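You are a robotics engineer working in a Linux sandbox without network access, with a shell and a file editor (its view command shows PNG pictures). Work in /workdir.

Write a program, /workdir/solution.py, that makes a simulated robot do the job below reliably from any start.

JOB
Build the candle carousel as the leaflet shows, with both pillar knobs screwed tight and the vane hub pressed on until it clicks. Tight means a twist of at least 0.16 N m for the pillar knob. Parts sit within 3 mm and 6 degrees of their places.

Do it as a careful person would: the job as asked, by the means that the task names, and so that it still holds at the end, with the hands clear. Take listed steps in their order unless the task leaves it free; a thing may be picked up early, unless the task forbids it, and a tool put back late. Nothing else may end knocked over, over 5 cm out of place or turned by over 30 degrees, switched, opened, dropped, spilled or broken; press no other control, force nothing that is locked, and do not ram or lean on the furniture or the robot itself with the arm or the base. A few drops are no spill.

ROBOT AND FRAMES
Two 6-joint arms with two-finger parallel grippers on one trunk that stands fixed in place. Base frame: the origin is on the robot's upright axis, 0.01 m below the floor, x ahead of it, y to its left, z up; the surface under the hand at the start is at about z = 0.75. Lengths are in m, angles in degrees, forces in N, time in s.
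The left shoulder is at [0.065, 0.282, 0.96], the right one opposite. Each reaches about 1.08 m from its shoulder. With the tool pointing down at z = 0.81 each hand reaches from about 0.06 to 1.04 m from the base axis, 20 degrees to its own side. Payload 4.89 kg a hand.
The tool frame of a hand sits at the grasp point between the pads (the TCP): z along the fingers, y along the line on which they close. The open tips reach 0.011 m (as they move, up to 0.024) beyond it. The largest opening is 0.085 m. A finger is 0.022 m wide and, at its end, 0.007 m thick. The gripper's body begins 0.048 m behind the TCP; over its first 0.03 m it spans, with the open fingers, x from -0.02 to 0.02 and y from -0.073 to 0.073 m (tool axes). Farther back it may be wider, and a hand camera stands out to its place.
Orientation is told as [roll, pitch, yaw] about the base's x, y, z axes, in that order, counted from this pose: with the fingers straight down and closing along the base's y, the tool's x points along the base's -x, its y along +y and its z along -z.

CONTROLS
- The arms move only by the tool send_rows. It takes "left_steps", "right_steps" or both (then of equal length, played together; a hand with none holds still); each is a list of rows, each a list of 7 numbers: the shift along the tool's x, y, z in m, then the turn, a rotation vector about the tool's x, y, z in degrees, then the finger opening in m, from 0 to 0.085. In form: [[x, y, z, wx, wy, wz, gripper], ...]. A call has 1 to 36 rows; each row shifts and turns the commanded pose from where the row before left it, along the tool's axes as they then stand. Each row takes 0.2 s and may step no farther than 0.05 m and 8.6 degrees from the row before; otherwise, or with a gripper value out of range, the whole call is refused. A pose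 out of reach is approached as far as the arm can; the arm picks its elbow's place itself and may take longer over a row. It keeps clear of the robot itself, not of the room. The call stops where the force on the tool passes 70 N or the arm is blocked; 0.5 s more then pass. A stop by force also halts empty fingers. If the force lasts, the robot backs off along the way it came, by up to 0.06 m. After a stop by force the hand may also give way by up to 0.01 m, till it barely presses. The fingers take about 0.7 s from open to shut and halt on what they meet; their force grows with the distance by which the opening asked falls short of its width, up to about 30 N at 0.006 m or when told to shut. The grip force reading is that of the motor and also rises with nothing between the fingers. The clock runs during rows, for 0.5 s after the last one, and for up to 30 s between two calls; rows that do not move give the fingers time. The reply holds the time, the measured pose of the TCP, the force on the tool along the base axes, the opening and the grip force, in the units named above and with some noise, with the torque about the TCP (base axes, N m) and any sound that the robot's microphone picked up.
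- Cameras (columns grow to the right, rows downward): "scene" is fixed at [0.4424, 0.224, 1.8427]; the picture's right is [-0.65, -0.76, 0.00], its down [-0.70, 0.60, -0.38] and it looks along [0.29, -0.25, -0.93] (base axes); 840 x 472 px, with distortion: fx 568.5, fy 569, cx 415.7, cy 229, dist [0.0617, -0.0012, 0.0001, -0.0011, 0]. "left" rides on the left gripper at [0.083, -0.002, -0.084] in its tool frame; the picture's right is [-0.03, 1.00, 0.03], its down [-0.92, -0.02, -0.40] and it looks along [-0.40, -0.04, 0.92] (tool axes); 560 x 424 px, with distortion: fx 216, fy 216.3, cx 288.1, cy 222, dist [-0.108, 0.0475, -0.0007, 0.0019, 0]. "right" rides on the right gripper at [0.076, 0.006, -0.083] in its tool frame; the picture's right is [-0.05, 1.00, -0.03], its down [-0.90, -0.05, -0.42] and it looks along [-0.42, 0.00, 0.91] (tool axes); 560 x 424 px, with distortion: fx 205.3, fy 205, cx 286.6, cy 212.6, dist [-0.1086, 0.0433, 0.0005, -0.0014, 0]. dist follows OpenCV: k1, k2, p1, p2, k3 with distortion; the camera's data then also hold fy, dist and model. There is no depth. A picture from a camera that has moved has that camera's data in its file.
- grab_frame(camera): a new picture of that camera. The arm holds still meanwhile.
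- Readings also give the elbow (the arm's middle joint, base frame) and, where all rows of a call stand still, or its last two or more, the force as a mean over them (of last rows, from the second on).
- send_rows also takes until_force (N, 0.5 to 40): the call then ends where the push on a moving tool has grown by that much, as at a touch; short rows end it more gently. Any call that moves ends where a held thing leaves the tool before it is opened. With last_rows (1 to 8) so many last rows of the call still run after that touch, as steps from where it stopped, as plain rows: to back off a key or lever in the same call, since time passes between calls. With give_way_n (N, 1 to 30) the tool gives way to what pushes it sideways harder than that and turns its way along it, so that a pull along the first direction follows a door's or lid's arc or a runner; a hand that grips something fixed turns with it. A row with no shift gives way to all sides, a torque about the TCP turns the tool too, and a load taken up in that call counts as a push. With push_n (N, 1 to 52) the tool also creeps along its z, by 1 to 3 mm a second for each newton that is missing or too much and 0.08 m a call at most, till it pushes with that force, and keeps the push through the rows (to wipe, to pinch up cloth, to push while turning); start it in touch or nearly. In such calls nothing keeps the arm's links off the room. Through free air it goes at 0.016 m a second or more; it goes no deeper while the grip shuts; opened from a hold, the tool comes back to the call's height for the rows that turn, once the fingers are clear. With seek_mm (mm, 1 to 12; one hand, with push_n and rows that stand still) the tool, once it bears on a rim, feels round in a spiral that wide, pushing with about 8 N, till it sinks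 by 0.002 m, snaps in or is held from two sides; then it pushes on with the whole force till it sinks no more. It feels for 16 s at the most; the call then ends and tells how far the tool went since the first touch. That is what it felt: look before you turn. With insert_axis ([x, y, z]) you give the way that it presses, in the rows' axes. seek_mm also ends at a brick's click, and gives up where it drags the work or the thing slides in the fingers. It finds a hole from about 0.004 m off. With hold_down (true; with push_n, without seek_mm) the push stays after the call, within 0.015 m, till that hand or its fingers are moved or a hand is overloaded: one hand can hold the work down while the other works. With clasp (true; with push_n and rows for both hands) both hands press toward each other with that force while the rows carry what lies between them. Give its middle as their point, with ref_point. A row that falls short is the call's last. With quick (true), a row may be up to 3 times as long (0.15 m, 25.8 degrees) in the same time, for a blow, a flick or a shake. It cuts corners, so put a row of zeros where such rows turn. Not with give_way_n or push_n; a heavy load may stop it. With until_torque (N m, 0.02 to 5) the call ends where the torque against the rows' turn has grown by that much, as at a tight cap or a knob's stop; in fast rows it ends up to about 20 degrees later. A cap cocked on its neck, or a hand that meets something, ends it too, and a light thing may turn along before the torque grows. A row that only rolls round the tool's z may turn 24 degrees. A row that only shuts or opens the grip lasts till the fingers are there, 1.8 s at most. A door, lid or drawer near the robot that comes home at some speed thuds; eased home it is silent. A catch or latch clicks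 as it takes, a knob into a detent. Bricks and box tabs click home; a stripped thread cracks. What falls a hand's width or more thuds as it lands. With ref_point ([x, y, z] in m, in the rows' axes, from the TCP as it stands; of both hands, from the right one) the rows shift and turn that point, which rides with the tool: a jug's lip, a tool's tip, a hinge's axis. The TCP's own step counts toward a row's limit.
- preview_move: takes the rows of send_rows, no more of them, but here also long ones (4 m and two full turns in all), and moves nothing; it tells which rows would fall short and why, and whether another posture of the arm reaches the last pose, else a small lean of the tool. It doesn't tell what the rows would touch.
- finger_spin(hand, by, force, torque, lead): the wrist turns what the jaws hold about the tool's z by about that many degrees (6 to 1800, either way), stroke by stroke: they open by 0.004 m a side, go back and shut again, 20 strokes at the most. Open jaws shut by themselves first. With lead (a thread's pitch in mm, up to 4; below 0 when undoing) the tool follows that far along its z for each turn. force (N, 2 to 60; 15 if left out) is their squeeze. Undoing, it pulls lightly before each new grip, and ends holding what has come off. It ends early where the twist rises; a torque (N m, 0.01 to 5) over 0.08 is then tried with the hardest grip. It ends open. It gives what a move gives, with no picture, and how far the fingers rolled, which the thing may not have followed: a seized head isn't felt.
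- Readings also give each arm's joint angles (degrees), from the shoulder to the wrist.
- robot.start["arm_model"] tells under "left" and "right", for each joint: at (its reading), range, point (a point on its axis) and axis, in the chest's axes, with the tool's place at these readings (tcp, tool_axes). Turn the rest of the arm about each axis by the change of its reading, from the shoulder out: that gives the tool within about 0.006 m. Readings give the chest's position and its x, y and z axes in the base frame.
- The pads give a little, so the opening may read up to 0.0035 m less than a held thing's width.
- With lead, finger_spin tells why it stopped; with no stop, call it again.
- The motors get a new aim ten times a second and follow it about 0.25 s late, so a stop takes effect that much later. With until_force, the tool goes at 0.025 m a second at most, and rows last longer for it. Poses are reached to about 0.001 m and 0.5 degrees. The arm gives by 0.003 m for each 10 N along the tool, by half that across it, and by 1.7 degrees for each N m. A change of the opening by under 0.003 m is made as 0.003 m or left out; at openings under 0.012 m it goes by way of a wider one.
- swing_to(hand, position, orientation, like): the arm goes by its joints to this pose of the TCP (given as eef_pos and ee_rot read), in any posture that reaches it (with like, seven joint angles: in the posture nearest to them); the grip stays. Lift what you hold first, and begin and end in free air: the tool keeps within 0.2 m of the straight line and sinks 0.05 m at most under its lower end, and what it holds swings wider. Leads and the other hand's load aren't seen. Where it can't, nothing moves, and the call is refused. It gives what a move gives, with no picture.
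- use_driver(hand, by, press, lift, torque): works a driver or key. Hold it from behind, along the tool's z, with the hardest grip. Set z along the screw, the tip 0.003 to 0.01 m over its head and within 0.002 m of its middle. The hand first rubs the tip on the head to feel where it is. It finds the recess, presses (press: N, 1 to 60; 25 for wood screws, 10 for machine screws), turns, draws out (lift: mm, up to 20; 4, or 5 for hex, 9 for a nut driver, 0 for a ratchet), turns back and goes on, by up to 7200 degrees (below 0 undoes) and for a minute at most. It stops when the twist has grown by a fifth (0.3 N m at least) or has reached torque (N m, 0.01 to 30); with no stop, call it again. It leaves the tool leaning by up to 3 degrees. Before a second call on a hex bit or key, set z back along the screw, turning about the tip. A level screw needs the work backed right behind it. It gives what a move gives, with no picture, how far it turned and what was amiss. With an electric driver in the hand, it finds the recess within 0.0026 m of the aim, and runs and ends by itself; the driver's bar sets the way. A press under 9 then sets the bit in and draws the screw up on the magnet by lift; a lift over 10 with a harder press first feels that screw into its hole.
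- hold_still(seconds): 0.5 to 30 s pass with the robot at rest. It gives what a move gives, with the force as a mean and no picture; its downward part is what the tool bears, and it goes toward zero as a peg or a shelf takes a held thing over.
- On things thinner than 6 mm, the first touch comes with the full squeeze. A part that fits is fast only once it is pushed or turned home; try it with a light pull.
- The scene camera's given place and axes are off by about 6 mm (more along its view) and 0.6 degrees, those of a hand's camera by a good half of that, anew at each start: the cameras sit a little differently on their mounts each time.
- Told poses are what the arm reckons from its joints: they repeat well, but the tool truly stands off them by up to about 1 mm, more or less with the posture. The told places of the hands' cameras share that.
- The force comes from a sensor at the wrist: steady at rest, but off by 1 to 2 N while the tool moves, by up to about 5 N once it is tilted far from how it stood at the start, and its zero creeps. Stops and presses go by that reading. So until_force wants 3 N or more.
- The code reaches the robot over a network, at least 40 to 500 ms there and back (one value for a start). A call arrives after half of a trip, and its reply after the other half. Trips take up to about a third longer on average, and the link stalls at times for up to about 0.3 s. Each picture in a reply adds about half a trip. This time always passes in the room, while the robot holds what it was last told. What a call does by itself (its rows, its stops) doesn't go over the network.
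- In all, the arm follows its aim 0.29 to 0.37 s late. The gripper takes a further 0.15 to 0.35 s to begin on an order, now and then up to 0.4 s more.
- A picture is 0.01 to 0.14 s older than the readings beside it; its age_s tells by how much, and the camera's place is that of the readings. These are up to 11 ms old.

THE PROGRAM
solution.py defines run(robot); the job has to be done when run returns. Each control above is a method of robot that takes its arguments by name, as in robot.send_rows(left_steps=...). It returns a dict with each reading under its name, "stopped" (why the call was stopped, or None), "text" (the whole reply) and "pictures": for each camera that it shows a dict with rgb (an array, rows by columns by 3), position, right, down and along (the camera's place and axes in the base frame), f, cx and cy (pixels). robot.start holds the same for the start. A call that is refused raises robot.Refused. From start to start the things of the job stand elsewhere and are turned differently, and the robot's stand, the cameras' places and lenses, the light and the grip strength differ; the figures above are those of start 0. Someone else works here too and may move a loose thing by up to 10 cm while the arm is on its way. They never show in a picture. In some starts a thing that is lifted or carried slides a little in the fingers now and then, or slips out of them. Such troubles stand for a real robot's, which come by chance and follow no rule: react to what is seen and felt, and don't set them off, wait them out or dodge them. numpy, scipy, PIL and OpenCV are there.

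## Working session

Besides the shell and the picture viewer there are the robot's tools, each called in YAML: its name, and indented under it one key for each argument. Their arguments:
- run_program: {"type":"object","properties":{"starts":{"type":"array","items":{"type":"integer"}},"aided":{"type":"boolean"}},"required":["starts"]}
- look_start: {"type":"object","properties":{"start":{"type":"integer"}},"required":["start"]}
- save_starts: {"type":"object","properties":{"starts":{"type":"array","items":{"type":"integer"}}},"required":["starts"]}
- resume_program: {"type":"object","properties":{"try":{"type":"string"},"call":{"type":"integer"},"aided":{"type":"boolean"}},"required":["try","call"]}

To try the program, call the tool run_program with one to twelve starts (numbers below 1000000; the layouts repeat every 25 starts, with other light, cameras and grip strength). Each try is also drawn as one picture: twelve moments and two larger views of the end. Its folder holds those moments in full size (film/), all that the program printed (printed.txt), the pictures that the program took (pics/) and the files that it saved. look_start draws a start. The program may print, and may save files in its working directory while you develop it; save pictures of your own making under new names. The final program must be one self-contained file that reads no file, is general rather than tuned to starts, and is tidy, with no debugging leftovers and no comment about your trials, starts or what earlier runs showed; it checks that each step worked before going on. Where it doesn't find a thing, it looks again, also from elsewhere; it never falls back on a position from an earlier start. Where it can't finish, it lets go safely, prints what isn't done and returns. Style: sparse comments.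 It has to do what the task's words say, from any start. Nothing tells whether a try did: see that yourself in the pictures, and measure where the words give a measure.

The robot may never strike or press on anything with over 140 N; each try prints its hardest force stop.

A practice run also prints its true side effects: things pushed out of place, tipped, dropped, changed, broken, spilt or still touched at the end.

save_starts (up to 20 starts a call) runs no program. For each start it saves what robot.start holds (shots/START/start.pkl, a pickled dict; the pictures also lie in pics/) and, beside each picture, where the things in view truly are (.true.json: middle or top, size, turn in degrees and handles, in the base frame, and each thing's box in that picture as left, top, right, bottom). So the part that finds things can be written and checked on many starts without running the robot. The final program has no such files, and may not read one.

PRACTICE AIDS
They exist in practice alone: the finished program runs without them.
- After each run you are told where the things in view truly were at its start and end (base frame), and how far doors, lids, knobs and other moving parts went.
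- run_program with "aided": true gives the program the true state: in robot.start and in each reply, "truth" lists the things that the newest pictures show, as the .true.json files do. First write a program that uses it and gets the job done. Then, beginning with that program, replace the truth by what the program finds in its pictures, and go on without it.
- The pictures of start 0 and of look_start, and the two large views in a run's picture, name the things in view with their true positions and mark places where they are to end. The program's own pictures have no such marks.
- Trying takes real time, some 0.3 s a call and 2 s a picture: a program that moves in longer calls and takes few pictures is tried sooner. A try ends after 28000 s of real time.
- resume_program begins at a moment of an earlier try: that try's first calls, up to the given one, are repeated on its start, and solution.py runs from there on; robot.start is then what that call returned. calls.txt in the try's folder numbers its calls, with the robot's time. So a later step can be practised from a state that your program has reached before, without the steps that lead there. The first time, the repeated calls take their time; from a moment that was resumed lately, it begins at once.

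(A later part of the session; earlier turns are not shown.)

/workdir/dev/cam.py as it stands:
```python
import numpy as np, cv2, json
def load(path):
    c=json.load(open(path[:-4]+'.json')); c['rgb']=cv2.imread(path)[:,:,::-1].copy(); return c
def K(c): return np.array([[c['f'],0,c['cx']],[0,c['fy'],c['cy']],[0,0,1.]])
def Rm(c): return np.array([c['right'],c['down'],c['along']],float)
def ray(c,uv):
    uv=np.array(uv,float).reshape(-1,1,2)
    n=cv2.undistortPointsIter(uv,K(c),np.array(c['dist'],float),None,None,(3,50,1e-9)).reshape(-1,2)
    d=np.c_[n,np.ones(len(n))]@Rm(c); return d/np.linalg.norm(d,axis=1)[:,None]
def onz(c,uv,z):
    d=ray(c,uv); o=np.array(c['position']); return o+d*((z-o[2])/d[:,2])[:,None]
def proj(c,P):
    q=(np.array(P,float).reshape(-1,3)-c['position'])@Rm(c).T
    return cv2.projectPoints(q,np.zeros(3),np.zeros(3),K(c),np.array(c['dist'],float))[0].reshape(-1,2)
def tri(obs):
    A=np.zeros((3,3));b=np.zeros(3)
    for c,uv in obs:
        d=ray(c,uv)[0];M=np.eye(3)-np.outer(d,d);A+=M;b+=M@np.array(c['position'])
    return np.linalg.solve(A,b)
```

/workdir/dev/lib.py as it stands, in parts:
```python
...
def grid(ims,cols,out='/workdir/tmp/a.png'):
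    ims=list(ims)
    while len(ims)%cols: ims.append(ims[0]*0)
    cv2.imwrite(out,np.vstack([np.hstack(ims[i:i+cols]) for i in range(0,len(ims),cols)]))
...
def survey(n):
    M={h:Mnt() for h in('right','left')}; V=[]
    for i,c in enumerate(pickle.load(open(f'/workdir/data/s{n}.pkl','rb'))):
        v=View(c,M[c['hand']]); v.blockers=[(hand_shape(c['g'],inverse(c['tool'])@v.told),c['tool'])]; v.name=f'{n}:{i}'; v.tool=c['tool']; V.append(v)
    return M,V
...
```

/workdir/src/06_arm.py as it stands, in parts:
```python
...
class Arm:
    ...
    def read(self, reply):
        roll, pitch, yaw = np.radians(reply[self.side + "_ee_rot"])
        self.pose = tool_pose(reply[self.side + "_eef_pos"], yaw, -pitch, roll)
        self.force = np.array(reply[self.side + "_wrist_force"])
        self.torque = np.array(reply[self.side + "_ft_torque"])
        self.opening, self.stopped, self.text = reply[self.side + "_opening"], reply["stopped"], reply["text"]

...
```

```bash
cd /workdir; cat src/04_vision.py src/05_find.py
```

```text
# ------------------------------------------------------------------ vision

class Thing:
    """A part. Its pose rides with its parent: the hand or the part that bears it."""

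    def __init__(self, kind, pose):
        self.kind, self.shape = kind, SHAPES[kind]
        self.parent, self.local = None, pose

    @property
    def pose(self):
        return self.parent.pose @ self.local if self.parent else self.local

    @pose.setter
    def pose(self, pose):
        self.local = inverse(self.parent.pose) @ pose if self.parent else pose

    def attach(self, parent):
        pose = self.pose
        self.parent = parent
        self.pose = pose

    @property
    def place(self):
        return self.pose[:3, 3]

    @property
    def middle(self):
        return apply(self.pose, self.shape.middle)


class View:
    """A picture with its camera. `mount.fix` corrects the camera's told pose."""

    MIX = np.float32([[0.30, 0.55, 0.15], [0.9, -0.9, 0.0], [0.3, 0.3, -0.6]])

    def __init__(self, picture, mount, blockers=()):
        self.rgb, self.mount, self.blockers = picture["rgb"], mount, list(blockers)
        self.told = frame(picture["position"])
        self.told[:3, :3] = np.column_stack([picture[k] for k in ("right", "down", "along")])
        self.focal = np.array([picture["f"], picture.get("fy", picture["f"])])
        self.centre = np.array([picture["cx"], picture["cy"]])
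        self.dist = np.array(picture.get("dist", np.zeros(5)), float)
        self.size = np.array(self.rgb.shape[1::-1])
        self.image = cv2.GaussianBlur(np.float32(self.rgb) @ self.MIX.T, (0, 0), 0.5)

    @property
    def pose(self):
        return self.told @ self.mount.fix

    @property
    def eye(self):
        return self.pose[:3, 3]

    def project(self, points):
        q = apply(inverse(self.pose), points)
        depth = np.maximum(q[..., 2], 1e-3)
        x, y = q[..., 0] / depth, q[..., 1] / depth
        k1, k2, p1, p2, k3 = self.dist
        rr = np.minimum(x * x + y * y, 5.0)
        scale = 1 + rr * (k1 + rr * (k2 + rr * k3))
        return np.stack([x * scale + 2 * p1 * x * y + p2 * (rr + 2 * x * x),
                         y * scale + 2 * p2 * x * y + p1 * (rr + 2 * y * y)], -1) * self.focal + self.centre

    def rays(self, pixels):
        flat = (np.reshape(pixels, (-1, 1, 2)) - self.centre) / self.focal
        flat = cv2.undistortPointsIter(flat, np.eye(3), self.dist, None, None, (3, 30, 1e-7))[:, 0]
        return unit(np.column_stack([flat, np.ones(len(flat))]) @ self.pose[:3, :3].T)

    def at_height(self, pixels, z):
        rays = self.rays(pixels)
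        return self.eye + rays * ((z - self.eye[2]) / np.minimum(rays[:, 2:], -1e-3))

    def contains(self, pixels, border=6):
        return ((pixels > border) & (pixels < self.size - border)).all(-1)

    def unblocked(self, points, others=()):
        free = self.contains(self.project(points))
        eye = self.eye
        rays = unit(points - eye)
        for shape, pose in self.blockers + [(t.shape, t.pose) for t in others]:
            to = apply(pose, shape.middle) - eye
            near = free & (to @ to - (rays @ to) ** 2 < (shape.radius + 3 * MM) ** 2)
            if near.any():
                back = inverse(pose)
                free[near] = ~shape.hides(apply(back, eye), apply(back, points[near]), 1.2 * MM)
        return free

    def open_field(self):
        grid = np.stack(np.meshgrid(*(np.arange(3.5, n, 8) for n in self.size)), -1)
        free = self.unblocked(self.eye + 0.3 * self.rays(grid)).reshape(grid.shape[:2])
        return cv2.resize(cv2.erode(np.float32(free), None), tuple(self.size))

    def colours(self, pixels=None):
        """How much these pixels, or all, look like wood, white, red, green and brown."""
        rgb = cv2.blur(self.rgb, (3, 3)) if pixels is None else sample(self.rgb, pixels[None])
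        r, g, b = cv2.split((np.float32(rgb) + 2) / np.float32(self.mount.white))
        table = self.mount.table / self.mount.white
        green, blue = g / r, b / r
        light = ramp(g, table[1] + 0.10, table[1] + 0.22)
        return cv2.merge([
            light * ramp(blue, 0.84, 0.74) * ramp(green, 0.60, 0.68),
            light * ramp(blue, 0.74, 0.84),
            ramp(green, 0.58, 0.44) * ramp(r, 0.2, 0.3),
            ramp(green, 1.1, 1.35) * ramp(g / b, 1.0, 1.2),
            ramp(green, 0.36, 0.46) * ramp(green, 0.72, 0.62) * ramp(r, table[0] * 1.05, table[0] * 1.45)])


def ramp(values, zero, one):
    return np.clip((values - float(zero)) / float(one - zero), 0, 1)


def sample(image, pixels):
    return cv2.remap(image, np.float32(pixels), None, cv2.INTER_LINEAR, borderMode=cv2.BORDER_REPLICATE)


class Outline:
    """The edge points of a thing that one view should show, and the edges found near them."""

    def __init__(self, thing, view, others):
        self.thing, self.view = thing, view
        eye = apply(inverse(thing.pose), view.eye)
        chosen = thing.shape.outline(eye, 1.5 * norm(eye - thing.shape.middle) / view.focal[0])
        others = [t for t in others if t is not thing]
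        chosen = chosen[view.unblocked(apply(thing.pose, thing.shape.points[chosen]), others)]
        self.points, self.tangents = thing.shape.points[chosen], thing.shape.tangents[chosen]

    def pixels(self):
        return self.view.project(apply(self.thing.pose, self.points))

    def search(self, reach):
        pixels = self.pixels()
        along = unit(self.view.project(apply(self.thing.pose, self.points + 0.1 * MM * self.tangents)) - pixels)
        self.normals = along[:, ::-1] * (1, -1)
        steps = np.arange(-reach - 1, reach + 1.01, 0.5)
        line = pixels[:, None] + steps[:, None] * self.normals[:, None]
        colours = sum(sample(self.view.image, line + side * along[:, None]) for side in (-0.7, 0.7)) / 2
        slope = norm(colours[:, 2:] - colours[:, :-2], axis=2)
        before, here, after, steps = slope[:, :-2], slope[:, 1:-1], slope[:, 2:], steps[2:-2]
        peaks = np.where((here >= before) & (here > after), here, 0)
        best = np.arange(len(pixels)), (peaks * np.exp(-(steps / reach) ** 2)).argmax(1)
        bend = np.minimum(before[best] - 2 * here[best] + after[best], -1e-6)
        offset = steps[best[1]] + np.clip(0.25 * (before[best] - after[best]) / bend, -0.25, 0.25)
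        self.found = pixels + offset[:, None] * self.normals
        self.strength = np.clip((peaks[best] - 2.0) / 8.0, 0, 1)

    def misses(self):
        return ((self.pixels() - self.found) * self.normals).sum(1)


def solve(pairs, update, sigmas, others=(), reaches=(6, 4, 3, 2, 2)):
    """Fits the numbers that `update` applies, near zero by `sigmas`, to the edges of (thing, view) pairs."""
    sigmas = np.asarray(sigmas, float)
    x = np.zeros(len(sigmas))
    update(x)
    for reach in reaches:
        outlines = [o for o in (Outline(t, v, others) for t, v in pairs) if len(o.points) > 3]
        if not outlines:
            break
        for outline in outlines:
            outline.search(reach)

        def misses(at):
            update(at * sigmas)
            return np.concatenate([o.misses() for o in outlines])

        miss = misses(x)
        slopes = np.column_stack([(misses(x + 0.01 * e) - miss) / 0.01 for e in np.eye(len(x))])
        strength = np.concatenate([o.strength for o in outlines])
        step = np.zeros(len(x))
        for scale in (1.0, 0.5, 0.3, 0.2, 0.2):
            weighted = slopes.T * (strength / (1 + ((miss + slopes @ step) / (scale * reach)) ** 2))
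            step = -np.linalg.solve(weighted @ slopes + np.eye(len(x)), weighted @ miss + x)
        x += step
        update(x * sigmas)
    return x * sigmas


def refine(thing, views, sigmas, others=(), axes=None, **options):
    """Moves a thing onto its edges: by three shifts along `axes` and three turns about them."""
    axes = frame(thing.middle) if axes is None else axes
    local = inverse(axes) @ thing.pose
    free = np.flatnonzero(sigmas)

    def update(x):
        change = np.zeros(6)
        change[free] = x
        thing.pose = axes @ frame(change[:3], change[3:]) @ local

    solve([(thing, v) for v in views], update, np.array(sigmas)[free], others, **options)
    return agreement(thing, views, others)


def agreement(thing, views, others=()):
    """The share of a thing's visible outline that lies on edges."""
    scores = []
    for view in views:
        outline = Outline(thing, view, others)
        if len(outline.points) > 3:
            outline.search(2)
            scores += list(outline.strength * np.exp(-(outline.misses() / 0.9) ** 2))
    return sum(scores) / (len(scores) + 5)




# ----------------------------------------------------------------- finding

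def balance(mount, views, height):
    """Learns how this camera shows white and the table."""
    pixels = np.vstack([v.rgb[::4, ::4].reshape(-1, 3) for v in views]).astype(float)
    pixels = pixels[pixels.max(1) < 250]
    mount.white = pixels[pixels.min(1) >= np.percentile(pixels.min(1), 97)].mean(0)
    spots = block(np.arange(0.68, 0.95, 0.01), np.arange(-0.35, 0.35, 0.01), [height])
    mount.table = np.median(np.vstack([
        sample(v.rgb, v.project(spots)[None])[0, v.unblocked(spots)] for v in views]), 0)


class Chart:
    """The colours that several views agree on, in level layers. Known things count for little."""

    CELL, LAYER = 3 * MM, 5 * MM

    def __init__(self, views, low, high, known=()):
        self.low = np.array(low[:2])
        self.size = np.ceil((np.array(high[:2]) - self.low) / self.CELL / 6).astype(int) * 6
        self.layers, self.maps = {}, []
        for view in views:
            colours = list(cv2.split(view.colours()))
            for thing in known:
                for colour, corners in thing.shape.painted:
                    corners = apply(thing.pose, corners)
                    if colour <= BROWN and (unit(corners - view.eye) @ view.pose[:3, 2]).min() > 0.2:
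                        outline = cv2.convexHull(view.project(corners).round().astype(np.int32))
                        cap = cv2.fillConvexPoly(np.ones_like(colours[0]), outline, 0.35)
                        colours[colour] = np.minimum(colours[colour], cv2.polylines(cap, [outline], True, 0.35, 2))
            stack = cv2.merge([c * view.open_field for c in colours] + [view.open_field])
            self.maps.append((view, np.uint8(stack * 255)))

    def layer(self, level):
        if level not in self.layers:
            xs, ys = (a + np.arange(2.5, n, 6) * self.CELL for a, n in zip(self.low, self.size))
            grid = block(xs, ys, [level * self.LAYER]).reshape(len(xs), len(ys), 3)
            total = np.zeros((*self.size, 6), np.float32)
            for view, stack in self.maps:
                coarse = np.dstack([view.project(grid), norm(grid - view.eye, axis=2) ** -3])
                fine = cv2.resize(np.float32(coarse), tuple(self.size[::-1]))
                total += sample(stack, fine[..., :2]) * fine[..., 2:]
            self.layers[level] = total[..., :5] / (total[..., 5:] + 30)
        return self.layers[level]

    def proposals(self, shape, rest, period, count):
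        """(score, pose) of the best places and turns for a shape that lies as in the pose `rest`."""
        skin = apply(rest, shape.skin)
        random = np.random.default_rng(0)
        upward = shape.normals @ rest[2, :3] + 0.15 > random.random(len(skin))
        chosen = np.flatnonzero(upward & (shape.colours <= BROWN) & (skin[:, 2] < skin[:, 2].min() + 0.115))
        skin, colours = skin[chosen], shape.colours[chosen]
        sources = np.arange(1500) % len(skin)
        halo = skin[sources] + unit(random.normal(size=(1500, 3)) * (1, 1, 0)) * 10 * MM
        back = inverse(rest)
        outside = np.flatnonzero(~shape.hides(apply(back, Z * 50), apply(back, halo - Z * 0.3), 4 * MM))[:40]
        probes = [probe for k, j in enumerate(outside) for probe in (
            (skin[k % len(skin)], colours[k % len(skin)], 1), (halo[j], colours[sources[j]], -1))]
        anchor = norm(skin - skin.mean(0), axis=1).argmin()
        cells = np.argwhere(self.layer(round(skin[anchor, 2] / self.LAYER))[..., colours[anchor]] > 0.25)
        turns = np.linspace(0, period, max(1, round(period * min(shape.radius, 0.1) / (8 * MM))), endpoint=False)
        which = np.tile(np.arange(len(turns)), len(cells))
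        rows, columns = np.repeat(cells, len(turns), 0).T
        scores = np.zeros(len(which), np.float32)
        for k, (point, colour, sign) in enumerate(probes):
            step = complex(*(point - skin[anchor])[:2]) * np.exp(1j * turns) / self.CELL
            scores += sign * self.layer(round(point[2] / self.LAYER))[
                np.clip(rows + step.real.round().astype(int)[which], 0, self.size[0] - 1),
                np.clip(columns + step.imag.round().astype(int)[which], 0, self.size[1] - 1), colour]
            if k % 8 == 7 and len(scores) > 9000:
                keep = np.argpartition(-scores, len(scores) // 3)[:len(scores) // 3]
                rows, columns, which, scores = rows[keep], columns[keep], which[keep], scores[keep]
        found = []
        while len(found) < count and len(scores) and scores.max() > 0.1 * len(outside):
            best = scores.argmax()
            place = self.low + np.array([rows[best], columns[best]]) * self.CELL
            pose = frame((*place, 0), Z * turns[which[best]]) @ shifted(rest, skin[anchor] * (-1, -1, 0))
            found.append((scores[best] / len(outside), pose))
            close = np.hypot(rows - rows[best], columns - columns[best]) * self.CELL < 15 * MM
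            scores[close & (abs(wrap(turns - turns[which[best]])) < 30 * DEG)[which]] = 0
        return found


def best_views(thing, views, count):
    """The nearest views that show a thing, from differing sides."""
    points = apply(thing.pose, thing.shape.skin[:16])
    worth = np.array([v.unblocked(points).mean() ** 2 / norm(v.eye - thing.middle) ** 2 for v in views])
    sides = unit(np.array([v.eye - thing.middle for v in views]))
    chosen = []
    while len(chosen) < count and worth.max() > 0:
        chosen.append(worth.argmax())
        worth *= np.minimum(1, norm(sides - sides[chosen[-1]], axis=1) / 0.6)
    return [views[k] for k in chosen]


def spin(thing, views, period, step, others=()):
    """Turns a thing about its own axis to where its edges agree best."""
    start = thing.pose
    poses = [start @ frame(turn=Z * angle) for angle in np.arange(-period / 2, period / 2, step)]
    scores = []
    for thing.pose in poses:
        scores.append(agreement(thing, views, others))
    thing.pose = poses[np.argmax(scores)]


def likeness(thing, views, others=()):
    """The share of a thing's visible skin that has its colour."""
    shape, pose, scores = thing.shape, thing.pose, []
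    chosen = np.flatnonzero(shape.colours <= BROWN)[:120]
    points, normals = apply(pose, shape.skin[chosen]), shape.normals[chosen] @ pose[:3, :3].T
    for view in views:
        seen = (normals * unit(view.eye - points)).sum(1) > 0.3
        seen &= view.unblocked(points, [t for t in others if t is not thing])
        if seen.any():
            scores += list(view.colours(view.project(points))[0, seen, shape.colours[chosen][seen]])
    return sum(scores) / (len(scores) + 1)


def resting(kind, roll=0, pitch=0):
    pose = frame(turn=Y * pitch * DEG) @ frame(turn=X * roll * DEG)
    return shifted(pose, -Z * apply(pose, SHAPES[kind].points)[:, 2].min())


def freedom(across=0, up=0, tilt=0, turn=0):
    return np.array([across * MM, across * MM, up * MM, tilt * DEG, tilt * DEG, turn * DEG])


KIT = {"base": 1, "leaflet": 1, "stand": 1, "rack": 2, "crossbar": 1, "turntable": 1, "tealight": 4,
       "hub": 1, "pillar": 2, "knob": 2, "tree": 2, "snowman": 1, "vane": 6}
PERIOD = {"base": 180, "leaflet": 360, "stand": 180, "rack": 180, "crossbar": 180, "turntable": 120,
          "hub": 60, "vane": 360}
SPIN_STEP = {"base": 2.5, "turntable": 5, "hub": 7.5}
TOPS = {"base": 22 * MM, "stand": 12 * MM, "rack": 20 * MM}
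LYING_VANE = resting("vane", -35.5, 8.5)
FALLEN = {"vane": [(roll, 0) for roll in range(0, 360, 30)], "tree": [(0, 87), (0, 105)],
          "snowman": [(0, 86), (0, 97)], "pillar": [(0, 90)], "turntable": [(0, 30), (0, 108)],
          "hub": [(0, 90), (0, 137)], "knob": [(0, 90), (0, 180)], "tealight": [(0, 90)], "crossbar": [(90, 0)]}
COARSE = (8, 6, 4, 3, 2, 2)


class Scene:
    """The table's height and the things on it."""

    def __init__(self):
        self.height, self.things = 0.745, []

    def all(self, kind):
        return [t for t in self.things if t.kind == kind]

    def ground(self, place):
        tops = [TOPS[t.kind] for t in self.things if t.kind in TOPS and t.shape.contains(
            apply(inverse(t.pose), [[*place[:2], self.height + TOPS[t.kind] - 2 * MM]]))[0]]
        return self.height + max(tops, default=0)

    def clashes(self, thing, others):
        points = apply(thing.pose, thing.shape.skin[:100] - 0.5 * MM * thing.shape.normals[:100])
        return any(t.shape.contains(apply(inverse(t.pose), points), 4 * MM * (t.kind == thing.kind)).mean() > 0.25
                   for t in others if norm(t.middle - thing.middle) < t.shape.radius + thing.shape.radius)

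    def guesses(self, kind, chart, count, fallen):
        rests = [resting(kind, *angles) for angles in FALLEN.get(kind, [])] if fallen else [np.eye(4)]
        if kind == "vane" and not fallen:
            rests = [LYING_VANE, frame(Z * 22 * MM, Y * 3 * DEG)]
        on_top = kind not in TOPS and (fallen or kind != "vane")
        found = []
        for rest, rise in itertools.product(rests, (0, 12 * MM, 21 * MM) if on_top else [0]):
            period = 360 if fallen else 0 if kind in SPIN_STEP else PERIOD.get(kind, 0)
            rest = shifted(rest, Z * (self.height + rise))
            for score, pose in chart.proposals(SHAPES[kind], rest, period * DEG, count):
                thing = Thing(kind, pose)
                if not on_top or kind == "vane" or abs(self.ground(thing.middle) - self.height - rise) < 4 * MM:
                    found.append((score, thing))
        return [thing for _, thing in sorted(found, key=lambda f: -f[0])]

    def judge(self, thing, views, fallen):
        """Fits a guess to the pictures and rates it."""
        views = best_views(thing, views, 4)
        tilt = 20 if fallen else 8 * (thing.kind == "vane")
        turn = 8 * (fallen or thing.kind in PERIOD)
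        if thing.kind in SPIN_STEP:
            refine(thing, views, freedom(5, 1, tilt, turn * fallen), self.things, reaches=(8, 5, 3))
            spin(thing, views[:3], PERIOD[thing.kind] * DEG, SPIN_STEP[thing.kind] * DEG, self.things)
        edges = refine(thing, views, freedom(5, 6 if tilt else 0.3, tilt, turn), self.things, reaches=COARSE)
        if thing.kind == "rack":
            spin(thing, views, 2 * math.pi, math.pi)
        thing.rating = edges * min(1, 0.3 + likeness(thing, views, self.things))
        return thing.rating

    def search(self, kind, count, chart, views):
        """Up to `count` things of a kind that are not yet in the scene."""
        rated, found = [], []
        for fallen in (False, True):
            for thing in self.guesses(kind, chart, count + 3, fallen)[:24]:
                sure = [t for t in found if t.rating > SURE.get(kind, 0.5)]
                if len(sure) == count:
                    return sure
                if not self.clashes(thing, sure) and self.judge(thing, views, fallen) > 0.33:
                    rated.append(thing)
                    found = []
                    for t in sorted(rated, key=lambda t: -t.rating):
                        if len(found) < count and not self.clashes(t, found + self.things):
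                            found.append(t)
        return found

    def calibrate(self, views, reaches):
        """Fits the cameras' mounts, the table's height and the places of the level things together."""
        things = [t for t in self.things if t.kind in ("base", "tealight", "rack", "crossbar", "hub")
                  and lean(t.pose) < DEG]
        mounts = list(dict.fromkeys(v.mount for v in views))
        fixes, poses, height = [m.fix for m in mounts], [t.pose for t in things], self.height

        def update(x):
            self.height = height + x[12]
            for mount, fix, change in zip(mounts, fixes, x[:12].reshape(2, 6)):
                mount.fix = fix @ frame(change[:3], change[3:])
            for thing, pose, (dx, dy, turn) in zip(things, poses, x[13:].reshape(-1, 3)):
                thing.pose = shifted(pose @ frame(turn=Z * turn), (dx, dy, x[12]))

        pairs = [(t, v) for t in things for v in views if norm(v.eye - t.middle) < 0.5]
        solve(pairs, update, [*freedom(4, 4, 0.5, 0.5)] * 2 + [0.01] + [0.005, 0.005, 0.03] * len(things),
              self.things, reaches)

    def survey(self, views):
        for mount in {v.mount for v in views}:
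            balance(mount, [v for v in views if v.mount is mount], self.height)
        chart = Chart(views, *TABLE)
        self.things = []
        for kind in ("tealight", "rack", "crossbar"):
            for thing in self.guesses(kind, chart, KIT[kind], False):
                if not self.clashes(thing, self.things):
                    self.things.append(thing)
        self.calibrate(views, (9, 7, 5, 3, 2))
        self.things = []
        self.complete(views)
        self.calibrate(views, (2, 2))

    def complete(self, views):
        for kind, count in KIT.items():
            if len(self.all(kind)) < count:
                chart = Chart(views, *TABLE, self.things)
                self.things += self.search(kind, count - len(self.all(kind)), chart, views)


TABLE = (0.42, -0.9), (1.25, 0.85)
SURE = {"vane": 0.65}
```

```bash
cd /workdir; cat src/06_arm.py; cat dev/lib.py dev/tsurvey.py dev/mk.sh
```

```text
# -------------------------------------------------------------------- arms

DOWN = frame(turn=Y * math.pi)
SHOULDER = np.array([0.06, -0.42, 0.96])
UPPER, FORE, OFFSET, WRIST, HAND = 0.425, 0.392, 0.134, 0.1, 0.242
LIMITS = np.radians([[-80, -60, 14, -50, 20, -168], [80, 100, 150, 250, 160, 168]])
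WIDE = 0.085


def tool_pose(place, yaw=0.0, tilt=0.0, roll=0.0):
    """Fingers down, then tilted forward (away from the camera) and turned about the vertical."""
    return frame(place, Z * yaw) @ frame(turn=-Y * tilt) @ frame(turn=X * roll) @ DOWN


def between(a, b, share):
    turn = turn_of(b @ inverse(a)) * share
    return shifted(turned(a, turn, a[:3, 3]), (b[:3, 3] - a[:3, 3]) * share)


def gap(a, b):
    return norm(a[:3, 3] - b[:3, 3]), norm(turn_of(b @ inverse(a)))


def line(a, b, step, turn=7 * DEG):
    distance, angle = gap(a, b)
    count = max(1, math.ceil(distance / step), math.ceil(angle / turn))
    return [between(a, b, (k + 1) / count) for k in range(count)]


class Arm:
    """One arm: its kinematics (the left mirrors the right), its readings and the pose it was last told."""

    def __init__(self, robot, side):
        self.robot, self.side = robot, side
        self.mirror = np.array([1, 1 if side == "right" else -1, 1])
        self.root = SHOULDER * self.mirror
        self.read(robot.start)
        self.aim, self.grip, self.held = self.pose, min(self.opening, WIDE), None
        self.fix = np.eye(4)
        self.bracket = inverse(self.pose) @ View(self.picture(), self).told

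    @property
    def lens(self):
        return self.bracket @ self.fix

    def read(self, reply):
        roll, pitch, yaw = np.radians(reply[self.side + "_ee_rot"])
        self.pose = tool_pose(reply[self.side + "_eef_pos"], yaw, -pitch, roll)
        self.force = np.array(reply[self.side + "_wrist_force"])
        self.torque = np.array(reply[self.side + "_ft_torque"])
        self.opening, self.stopped, self.text = reply[self.side + "_opening"], reply["stopped"], reply["text"]

    def picture(self):
        return self.robot.grab_frame(camera=self.side)["pictures"][self.side]

    def joints(self, pose):
        """The six joint angles for a tool pose, or None where it is out of reach."""
        x, _, z, place = pose[:3].T * self.mirror
        wx, wy, wz = place - SHOULDER - HAND * z
        if math.hypot(wx, wy) < 0.3:
            return None
        pan = math.atan2(wy, wx) - math.asin(OFFSET / math.hypot(wx, wy))
        c, s = math.cos(pan), math.sin(pan)
        out, across = c * z[0] + s * z[1], c * z[1] - s * z[0]
        slope = math.atan2(out, -z[2])
        u, v = c * wx + s * wy - WRIST * math.cos(slope), wz - WRIST * math.sin(slope)
        cosine = (u * u + v * v - UPPER ** 2 - FORE ** 2) / (2 * UPPER * FORE)
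        if abs(cosine) > 1:
            return None
        elbow = math.acos(cosine)
        lift = math.atan2(u, v) - math.atan2(FORE * math.sin(elbow), UPPER + FORE * cosine)
        link = np.array([c * math.cos(slope), s * math.cos(slope), math.sin(slope)])
        roll = math.atan2(link @ (pose[:3, 1] * self.mirror) * self.mirror[1], -link @ x)
        angles = np.array([pan, lift, elbow, lift + elbow + slope, math.acos(across), roll])
        return angles if (angles > LIMITS[0]).all() and (angles < LIMITS[1]).all() else None

    def forward(self, angles):
        """The tool pose at these joint angles, and the links as balls (x, y, z, radius)."""
        pan, lift, elbow, pitch, bend, roll = angles
        out, side = polar(1, pan), polar(1, pan + math.pi / 2)
        slope = pitch - lift - elbow
        link = math.cos(slope) * out + math.sin(slope) * Z
        under = math.sin(slope) * out - math.cos(slope) * Z
        knee = SHOULDER + UPPER * (math.sin(lift) * out + math.cos(lift) * Z)
        end = knee + FORE * (math.sin(lift + elbow) * out + math.cos(lift + elbow) * Z)
        cross = end + OFFSET * side
        wrist = cross + WRIST * link
        z = math.cos(bend) * side + math.sin(bend) * under
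        flank = math.sin(bend) * side - math.cos(bend) * under
        x = math.sin(roll) * flank - math.cos(roll) * link
        y = math.cos(roll) * flank + math.sin(roll) * link
        pose = np.eye(4)
        pose[:3] = (np.array([x, y * self.mirror[1], z, wrist + HAND * z]) * self.mirror).T
        limbs = ((SHOULDER + OFFSET * side, knee + OFFSET * side, 0.065, 6), (knee, knee + 0.15 * side, 0.07, 3),
                 (knee, end, 0.05, 8), (end - 0.025 * side, cross, 0.05, 5),
                 (cross - 0.03 * link, wrist, 0.05, 4), (wrist - 0.03 * z, wrist + 0.09 * z, 0.048, 5))
        balls = [[*(a + (b - a) * k / (count - 1)) * self.mirror, radius]
                 for a, b, radius, count in limbs for k in range(count)]
        return pose, np.array(balls)

    def follow(self, poses, **options):
        """Sends one row for each pose. Returns whether the arm went through without a stop."""
        for first in range(0, len(poses), 36):
            chunk = [self.aim] + poses[first:first + 36]
            steps = [inverse(a) @ b for a, b in zip(chunk, chunk[1:])]
            rows = [[*step[:3, 3].tolist(), *np.degrees(turn_of(step)).tolist(), float(self.grip)] for step in steps]
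            self.read(self.robot.send_rows(**{self.side + "_steps": rows}, **options))
            self.aim = chunk[-1]
            if set(options) - {"until_force"} or self.stopped and "on the row's line" not in self.stopped:
                self.aim = self.pose
            elif self.stopped:
                way = chunk[-1][:3, 3] - chunk[0][:3, 3]
                self.aim = between(chunk[0], chunk[-1], (self.pose[:3, 3] - chunk[0][:3, 3]) @ way / (way @ way))
            if self.stopped:
                return False
        return True

    def move(self, pose, step=0.02, **options):
        return self.follow(line(self.aim, pose, step), **options)

    def shift(self, by, step=0.02, **options):
        return self.move(shifted(self.aim, by), step, **options)

        self.grip = min(opening, WIDE)
        self.follow([self.aim] * 2)

    def trim(self, point, place):
        """Brings a point of the tool over a place. Turning about the wrist is finer than shifting."""
        for _ in range(3):
            miss = (place - apply(self.pose, point)) * (1, 1, 0)
            if norm(miss) < 0.35 * MM:
                break
            wrist = apply(self.aim, -Z * HAND)
            lever = apply(self.aim, point) - wrist
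            self.move(turned(self.aim, np.cross(lever, miss) / (lever @ lever), wrist))
import os; os.environ['OPENBLAS_NUM_THREADS']='1'
import glob,pickle,sys,time,json
for f in sorted(glob.glob('/workdir/src/*.py')): exec(compile(open(f).read(),f,'exec'))
np.set_printoptions(precision=4,suppress=True,linewidth=200)
class Mnt:
    def __init__(s,fix=None): s.fix=np.eye(4) if fix is None else fix
def pview(f,mounts):
    c=pickle.load(open(f,'rb')); T=frame(c['tool'][0]); T[:3,:3]=c['tool'][1]
    v=View(c,mounts[c['hand']]); v.blockers=[(hand_shape(c['g'],inverse(T)@v.told),T)]; v.name=f.split('/')[-1]; v.hand=c['hand']; v.tool=T; return v
def asdict(v):
    P=v.pose; return dict(rgb=v.rgb,position=P[:3,3],right=P[:3,0],down=P[:3,1],along=P[:3,2],f=v.focal[0],fy=v.focal[1],cx=v.centre[0],cy=v.centre[1],dist=v.dist)
def overlay(v,things,others=(),size=420,pad=12,found=False,box=None):
    uv=np.vstack([v.project(apply(t.pose,t.shape.points)) for t in things]); lo,hi=np.maximum(uv.min(0)-pad,0),np.minimum(uv.max(0)+pad,v.size)
    if box is not None: lo,hi=np.array(box[:2]),np.array(box[2:])
    k=size/max((hi-lo).max(),10); c=(lo+hi)/2; M=np.array([[k,0,size/2-k*c[0]],[0,k,size/2-k*c[1]]])
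    im=cv2.warpAffine(v.rgb,M,(size,size),flags=cv2.INTER_CUBIC)[:,:,::-1].copy()
    for t in things:
        o=Outline(t,v,others)
        if len(o.points)<4: continue
        for p in o.pixels()@M[:,:2].T+M[:,2]: cv2.circle(im,(int(p[0]*16),int(p[1]*16)),10,(255,255,0),-1,cv2.LINE_AA,4)
    cv2.putText(im,getattr(v,'name',''),(2,12),0,.4,(0,255,0)); return im
def grid(ims,cols,out='/workdir/tmp/a.png'):
    ims=list(ims)
    while len(ims)%cols: ims.append(ims[0]*0)
    cv2.imwrite(out,np.vstack([np.hstack(ims[i:i+cols]) for i in range(0,len(ims),cols)]))
from ortho import truth
import re
NAMES={'carousel base':'base','fir tree':'tree','cream tealight':'tealight'}
def survey(n):
    M={h:Mnt() for h in('right','left')}; V=[]
    for i,c in enumerate(pickle.load(open(f'/workdir/data/s{n}.pkl','rb'))):
        v=View(c,M[c['hand']]); v.blockers=[(hand_shape(c['g'],inverse(c['tool'])@v.told),c['tool'])]; v.name=f'{n}:{i}'; v.tool=c['tool']; V.append(v)
    return M,V
SV=sorted(int(re.findall(r'\d+',f)[-1]) for f in glob.glob('/workdir/data/s*.pkl'))
def eul(p): return Rotation.from_matrix(p[:3,:3]).as_euler('xyz',degrees=True).round(1)
exec(open('lib.py').read())
import cProfile,pstats
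def one(n):
    M,V=survey(n); t0=time.process_time(); S=Scene(); S.survey(V); T=truth(n%25); z0=[t for t in T if t['name']=='carousel base'][0]['foot_top_z'][0]
    s=f'{n} {time.process_time()-t0:.0f}s z={S.height:.4f} '
    for k in KIT:
        s+=k[:3]+('!!MISSING' if len(S.all(k))<KIT[k] else '')+':'
        for t in S.all(k):
            c=[norm(np.array(u['centre'])-Z*(z0-S.height)-t.middle*(1,1,1 if k!='base' else 0)-Z*(k=='base')*(S.height+.078)) for u in T if NAMES.get(u['name'],u['name'])==k]
            s+=f'{t.rating*100:.0f}'+(f'[!{min(c)*1e3:.0f}mm]' if len(c)==KIT[k] and min(c)>.003 else '')+(f'[lean{lean(t.pose)/DEG:.0f}]' if lean(t.pose)>.1 and not(k=='vane' and abs(lean(t.pose)/DEG-36)<5) else '')+' '
    pickle.dump(dict(z=S.height,fix={h:M[h].fix for h in M},things=[(t.kind,t.pose) for t in S.things]),open(f'/workdir/data/w{n}.pkl','wb'))
    return s
if __name__=='__main__':
    ns=[int(a) for a in sys.argv[1:]] or SV
    if len(ns)==1:
        p=cProfile.Profile(); print(p.runcall(one,ns[0])); pstats.Stats(p).sort_stats('cumtime').print_stats('src',12)
    else:
        import multiprocessing as mp
        for s in mp.get_context('fork').Pool(2).imap(one,ns): print(s)
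#!/bin/sh
cd /workdir; cat src/0[1-6]*.py dev/exp.py - > solution.py
```

```bash
cd /workdir; cat dev/exp.py; cat solution.py | tail -50; ls data shots/0 shots/0/pics runs | head -100; cat shots/0/pics/000_scene.true.json | head -c 3000
```

```text
import pickle, time
np.set_printoptions(precision=4,suppress=True,linewidth=200)
TZ=.7498
def pz(x,y,z=0,yaw=0,roll=0,pitch=0): return frame([x,y,TZ+z],Z*yaw*DEG)@frame(turn=Y*pitch*DEG)@frame(turn=X*roll*DEG)
def eul(p): return Rotation.from_matrix(p[:3,:3]).as_euler('xyz',degrees=True).round(1)
def setup(robot):
    A=[Arm(robot,h) for h in('right','left')]; F=pickle.load(open('/workdir/dev/fix0.pkl','rb'))
    for a in A: a.fix=F[a.side]
    return A
def look(a): return View(a.picture(),a,[(hand_shape(a.opening,a.lens),a.pose)])
def show(a,tag=''):
    snd=[l for l in a.text.split('\n') if not l.startswith(('left','right','chest','t:','stopped in row'))]
    print(tag,a.pose[:3,3],'F',a.force,a.torque,'g',a.opening,(a.stopped or '')[28:80],snd or '',flush=True)
def up(a,h): return shifted(a,Z*(TZ+h-a[2,3]))
def jgo(a,goal):
    qa,qb=a.joints(a.aim),a.joints(goal); assert qa is not None and qb is not None,(a.aim,goal)
    n=1
    while 1:
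        ps=[a.aim]+[a.forward(qa+(qb-qa)*(k+1)/n)[0] for k in range(n)]; g=np.array([gap(p,q) for p,q in zip(ps,ps[1:])]).max(0)
        if g[0]<.04 and g[1]<8.3*DEG: break
        n+=1
    a.follow(ps[1:])
def over(a,goal,h=.26):
    def hi(p):
        z=h
        while a.joints(up(p,z)) is None and z>0: z-=.005
        return up(p,z)
    if a.aim[2,3]<TZ+h: a.move(hi(a.aim),.03)
    jgo(a,hi(goal))
def aimat(a,target,dist,yaw,tilt):
    R=tool_pose((0,0,0),yaw*DEG,tilt*DEG); return shifted(R,target-apply(R@a.lens,Z*dist))
FL=[.003,.003,0,0,0,.05]; RD=[.003,.003,0,0,0,0]
def pick(a,t,G,g,sig=RD,h=.26):
    a.grip=g; over(a,t.pose@G,h); a.move(shifted(t.pose@G,Z*.05),.03); p=t.place.copy(); print(t.kind,'fit',round(refine(t,[look(a)],sig),2),(t.place-p)/MM)
    a.move(t.pose@G,.012); a.trim(np.zeros(3),(t.pose@G)[:3,3]); a.set_grip(0); t.attach(a); t.local[1,3]=0; show(a,'pick'); a.shift(Z*.02,.01)
def hover(a,t,goal,h):
    g=shifted(goal,Z*h); a.move(g@inverse(t.local)); a.trim(t.local[:3,3],g[:3,3])
def prof(a,t,goal,z0,z1,dz=.001,fmax=12):
    F0=a.force; s=f'{t.kind} {((t.place-goal[:3,3])/MM).round(1)}: '
    for z in np.arange(z0-dz,z1-1e-6,-dz):
        a.shift(-Z*dz); F=a.force-F0; s+=f'{(t.place[2]-goal[2,3])*1e3:.1f}:{F[2]:.1f}'+(f'({F[0]:.0f},{F[1]:.0f})' if np.hypot(*F[:2])>1.8 else '')+extra(a)+' '
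        if norm(F)>fmax: break
    print(s,flush=True)
def leave(a,t,g): t.attach(None); a.set_grip(g); a.shift(-a.aim[:3,2]*.05,.015)
def Gr(t,h,yaw,tilt): return inverse(t.pose)@tool_pose(t.place+Z*h,yaw*DEG,tilt*DEG)

def extra(a):
    e=[l for l in a.text.split('\n') if not l.startswith(('left','right','chest','t:','stopped in row'))]
    return f' {e}' if e else ''
def look(a): return View(a.picture(),a,[(hand_shape(a.opening,a.lens),a.pose)])
def show(a,tag=''):
    snd=[l for l in a.text.split('\n') if not l.startswith(('left','right','chest','t:','stopped in row'))]
    print(tag,a.pose[:3,3],'F',a.force,a.torque,'g',a.opening,(a.stopped or '')[28:80],snd or '',flush=True)
def up(a,h): return shifted(a,Z*(TZ+h-a[2,3]))
def jgo(a,goal):
    qa,qb=a.joints(a.aim),a.joints(goal); assert qa is not None and qb is not None,(a.aim,goal)
    n=1
    while 1:
        ps=[a.aim]+[a.forward(qa+(qb-qa)*(k+1)/n)[0] for k in range(n)]; g=np.array([gap(p,q) for p,q in zip(ps,ps[1:])]).max(0)
        if g[0]<.04 and g[1]<8.3*DEG: break
        n+=1
    a.follow(ps[1:])
def over(a,goal,h=.26):
    def hi(p):
        z=h
        while a.joints(up(p,z)) is None and z>0: z-=.005
        return up(p,z)
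    if a.aim[2,3]<TZ+h: a.move(hi(a.aim),.03)
    jgo(a,hi(goal))
def aimat(a,target,dist,yaw,tilt):
    R=tool_pose((0,0,0),yaw*DEG,tilt*DEG); return shifted(R,target-apply(R@a.lens,Z*dist))
FL=[.003,.003,0,0,0,.05]; RD=[.003,.003,0,0,0,0]
def pick(a,t,G,g,sig=RD,h=.26):
    a.grip=g; over(a,t.pose@G,h); a.move(shifted(t.pose@G,Z*.05),.03); p=t.place.copy(); print(t.kind,'fit',round(refine(t,[look(a)],sig),2),(t.place-p)/MM)
    a.move(t.pose@G,.012); a.trim(np.zeros(3),(t.pose@G)[:3,3]); a.set_grip(0); t.attach(a); t.local[1,3]=0; show(a,'pick'); a.shift(Z*.02,.01)
def hover(a,t,goal,h):
    g=shifted(goal,Z*h); a.move(g@inverse(t.local)); a.trim(t.local[:3,3],g[:3,3])
def prof(a,t,goal,z0,z1,dz=.001,fmax=12):
    F0=a.force; s=f'{t.kind} {((t.place-goal[:3,3])/MM).round(1)}: '
    for z in np.arange(z0-dz,z1-1e-6,-dz):
        a.shift(-Z*dz); F=a.force-F0; s+=f'{(t.place[2]-goal[2,3])*1e3:.1f}:{F[2]:.1f}'+(f'({F[0]:.0f},{F[1]:.0f})' if np.hypot(*F[:2])>1.8 else '')+extra(a)+' '
        if norm(F)>fmax: break
    print(s,flush=True)
def leave(a,t,g): t.attach(None); a.set_grip(g); a.shift(-a.aim[:3,2]*.05,.015)
def Gr(t,h,yaw,tilt): return inverse(t.pose)@tool_pose(t.place+Z*h,yaw*DEG,tilt*DEG)

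def extra(a):
    e=[l for l in a.text.split('\n') if not l.startswith(('left','right','chest','t:','stopped in row'))]
    return f' {e}' if e else ''
SURVEY=[(.70,-.50,0,0),(.88,-.52,0,20),(.84,-.42,90,25),(.88,-.25,10,20),(.82,-.28,-90,10),(.85,-.05,30,20),(.70,-.08,0,-5),(.68,-.25,165,0)]
def run(robot):
    A=[Arm(robot,h) for h in('right','left')]; out=[]
    park=lambda a:jgo(a,tool_pose(np.array([.55,-.45,1.05])*a.mirror))
    for a in A: park(a)
    for a in A:
        for x,y,yaw,tilt in SURVEY:
            jgo(a,tool_pose(np.array([x,y,1.0])*a.mirror,yaw*DEG*a.mirror[1],tilt*DEG)); out.append(dict(a.picture(),tool=a.pose,g=a.opening,hand=a.side))
        park(a)
    pickle.dump(out,open('survey.pkl','wb'))
data:
s100.pkl
s101.pkl
s104.pkl
s105.pkl
s107.pkl
s108.pkl
s111.pkl
s112.pkl
s114.pkl
s118.pkl
s120.pkl
s123.pkl
w100.pkl

runs:
003_start0
004_start0
005_start0
006_start0
007_start0
007_start25
007_start50
008_start0
009_start0
009_start1
009_start2
010_start0
011_start0
011_start25
012_start0
013_start0
014_start0
015_start0
016_start0
017_start0
018_start0
019_start0
020_start0
021_start0
022_start0
023_start100
023_start101
023_start104
023_start105
023_start107
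023_start108
023_start111
023_start112
023_start114
023_start118
023_start120
023_start123

shots/0:
pics
start.pkl

shots/0/pics:
000_left.json
000_left.png
000_left.true.json
000_right.json
000_right.png
000_right.true.json
000_scene.json
000_scene.png
000_scene.true.json
{"time_s": 0.0, "things": [{"name": "carousel base", "centre": [0.814, 0.0, 0.828], "size": [0.21, 0.21, 0.156], "yaw": -112.0, "tilt": 0, "foot_top_z": [0.75, 0.906], "box": [334, 185, 437, 284]}, {"name": "turntable", "centre": [0.871, -0.291, 0.841], "size": [0.084, 0.084, 0.158], "yaw": -156.0, "tilt": 0, "foot_top_z": [0.762, 0.92], "box": [453, 92, 493, 147]}, {"name": "snowman", "centre": [0.79, -0.451, 0.78], "size": [0.024, 0.024, 0.06], "yaw": 172.0, "tilt": 0, "foot_top_z": [0.75, 0.81]}, {"name": "fir tree", "centre": [0.803, -0.23, 0.78], "size": [0.025, 0.025, 0.06], "yaw": -24.0, "tilt": 0, "foot_top_z": [0.75, 0.81], "box": [467, 161, 479, 179]}, {"name": "fir tree", "centre": [0.745, -0.362, 0.78], "size": [0.025, 0.025, 0.06], "yaw": -88.0, "tilt": 0, "foot_top_z": [0.75, 0.81], "box": [530, 145, 542, 162]}, {"name": "pillar", "centre": [0.913, -0.175, 0.818], "size": [0.024, 0.024, 0.112], "yaw": 172.0, "tilt": 0, "foot_top_z": [0.762, 0.874], "box": [413, 119, 426, 158]}, {"name": "pillar", "centre": [0.904, -0.233, 0.818], "size": [0.024, 0.024, 0.112], "yaw": -43.0, "tilt": 0, "foot_top_z": [0.762, 0.874], "box": [436, 106, 450, 145]}, {"name": "crossbar", "centre": [0.686, 0.061, 0.756], "size": [0.176, 0.024, 0.012], "yaw": -101.0, "tilt": 0, "foot_top_z": [0.75, 0.762], "box": [360, 272, 445, 328]}, {"name": "vane", "centre": [0.753, 0.45, 0.756], "size": [0.103, 0.037, 0.029], "yaw": -86.0, "tilt": 35, "foot_top_z": [0.726, 0.786], "box": [184, 411, 208, 436]}, {"name": "vane",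 "centre": [0.651, 0.302, 0.761], "size": [0.103, 0.037, 0.029], "yaw": -105.0, "tilt": 77, "foot_top_z": [0.735, 0.787], "box": [307, 379, 339, 401]}, {"name": "vane", "centre": [0.762, 0.176, 0.756], "size": [0.103, 0.037, 0.029], "yaw": -90.0, "tilt": 35, "foot_top_z": [0.726, 0.786], "box": [307, 287, 356, 329]}, {"name": "vane", "centre": [0.893, 0.326, 0.772], "size": [0.103, 0.037, 0.029], "yaw": 0.0, "tilt": 3, "foot_top_z": [0.754, 0.789], "box": [204, 284, 236, 313]}, {"name": "vane", "centre": [0.972, 0.23, 0.756], "size": [0.103, 0.037, 0.029], "yaw": -41.0, "tilt": 35, "foot_top_z": [0.726, 0.786], "box": [238, 226, 260, 274]}, {"name": "vane", "centre": [0.93, 0.143, 0.756], "size": [0.103, 0.037, 0.029], "yaw": -3.0, "tilt": 35, "foot_top_z": [0.726, 0.786], "box": [276, 217, 313, 256]}, {"name": "cream tealight", "centre": [0.7, -0.485, 0.758], "size": [0.038, 0.038, 0.016], "yaw": -44.0, "tilt": 0, "foot_top_z": [0.75, 0.766], "box": [581, 127, 600, 145]}, {"name": "cream tealight", "centre": [1.027, -0.339, 0.758], "size": [0.038, 0.038, 0.016], "yaw": -135.0, "tilt": 0, "foot_top_z": [0.75, 0.766], "box": [433, 71, 450, 88]}]}
```

View /workdir/start0/pics/000_scene.png

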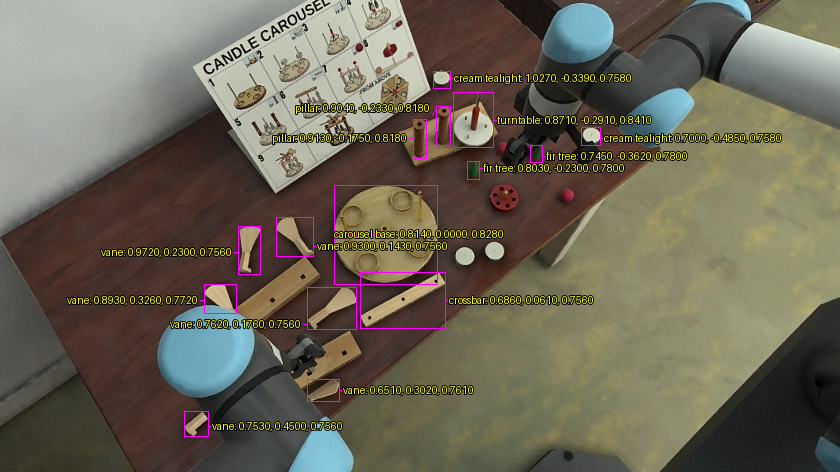

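```bash
cd /workdir/dev; cat > t1.py <<'E'
exec(open('lib.py').read())
M,V=survey(100)
grid([cv2.resize(v.rgb[:,:,::-1],(420,318),interpolation=cv2.INTER_AREA) for v in V],4)
E
python3 t1.py; cat ortho.py; python3 - <<'E'
import json
d=json.load(open('/workdir/shots/0/pics/000_scene.true.json'))
print(d.keys())
E
ls /workdir/runs/023_start100 /workdir/runs/023_start100/*/ | head -60
```

```text
from cam import *
import pickle
def truth(s):
    seen={}
    for c in ['scene','left','right']:
        for t in json.load(open(f'/workdir/shots/{s}/pics/000_{c}.true.json'))['things']:
            seen[(t['name'],tuple(t['centre']))]=t
    return list(seen.values())
if __name__=='__main__':
  ims=[]
  for s in range(27):
    c=load(f'../shots/{s}/pics/000_scene.png'); T=truth(s)
    b=[t for t in T if t['name']=='carousel base'][0]; z=b['foot_top_z'][0]
    X,Y=np.meshgrid(np.arange(1.3,.45,-.0025),np.arange(.7,-.8,-.0025),indexing='ij')
    uv=proj(c,np.c_[X.ravel(),Y.ravel(),np.full(X.size,z)]).astype(np.float32).reshape(*X.shape,2)
    im=cv2.remap(c['rgb'],uv,None,cv2.INTER_CUBIC)[:,:,::-1].copy(); cv2.putText(im,str(s),(5,25),0,1,(0,255,255),2); ims.append(im)
    d=pickle.load(open(f'../shots/{s}/start.pkl','rb'))
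    tt=[t for t in T if t['name']=='turntable']
    print(s,z,b['centre'][:2],b['yaw'],'tt',[(t['centre'][:2],round(t['foot_top_z'][0]-z,3),t['tilt']) for t in tt],'vanes',[(t['tilt'],round(t['centre'][2]-z,3)) for t in T if t['name']=='vane'],[ (t['name'],t['tilt']) for t in T if t['tilt']>2 and t['name'] not in('vane',)], set(t['name'] for t in T)-{'carousel base','turntable','snowman','fir tree','pillar','crossbar','vane','cream tealight'})
    print('     ',d['left_eef_pos'],d['left_ee_rot'],d['right_eef_pos'],d['right_ee_rot'],c['position'],c['f'],d['pictures']['left']['f'],d['pictures']['right']['f'])
  for k in range(3):
    cv2.imwrite(f'../tmp/o{k}.png',np.vstack([np.hstack(ims[9*k+3*i:9*k+3*i+3]) for i in range(3)]))
dict_keys(['time_s', 'things'])
/workdir/runs/023_start100:
calls.txt
film
film.png
pics
printed.txt
solution.py
survey.pkl

/workdir/runs/023_start100/film/:
00_0s.png
01_6s.png
02_11s.png
03_18s.png
04_24s.png
05_29s.png
06_36s.png
07_41s.png
08_49s.png
09_54s.png
10_60s.png
11_64s.png

/workdir/runs/023_start100/pics/:
000_left.json
000_left.png
000_right.json
000_right.png
000_scene.json
000_scene.png
001_right.json
001_right.png
002_left.json
002_left.png
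007_right.json
007_right.png
009_right.json
009_right.png
012_right.json
012_right.png
014_right.json
014_right.png
017_right.json
017_right.png
019_right.json
019_right.png
022_right.json
022_right.png
024_right.json
024_right.png
029_left.json
029_left.png
031_left.json
031_left.png
034_left.json
034_left.png
036_left.json
036_left.png
039_left.json
039_left.png
```

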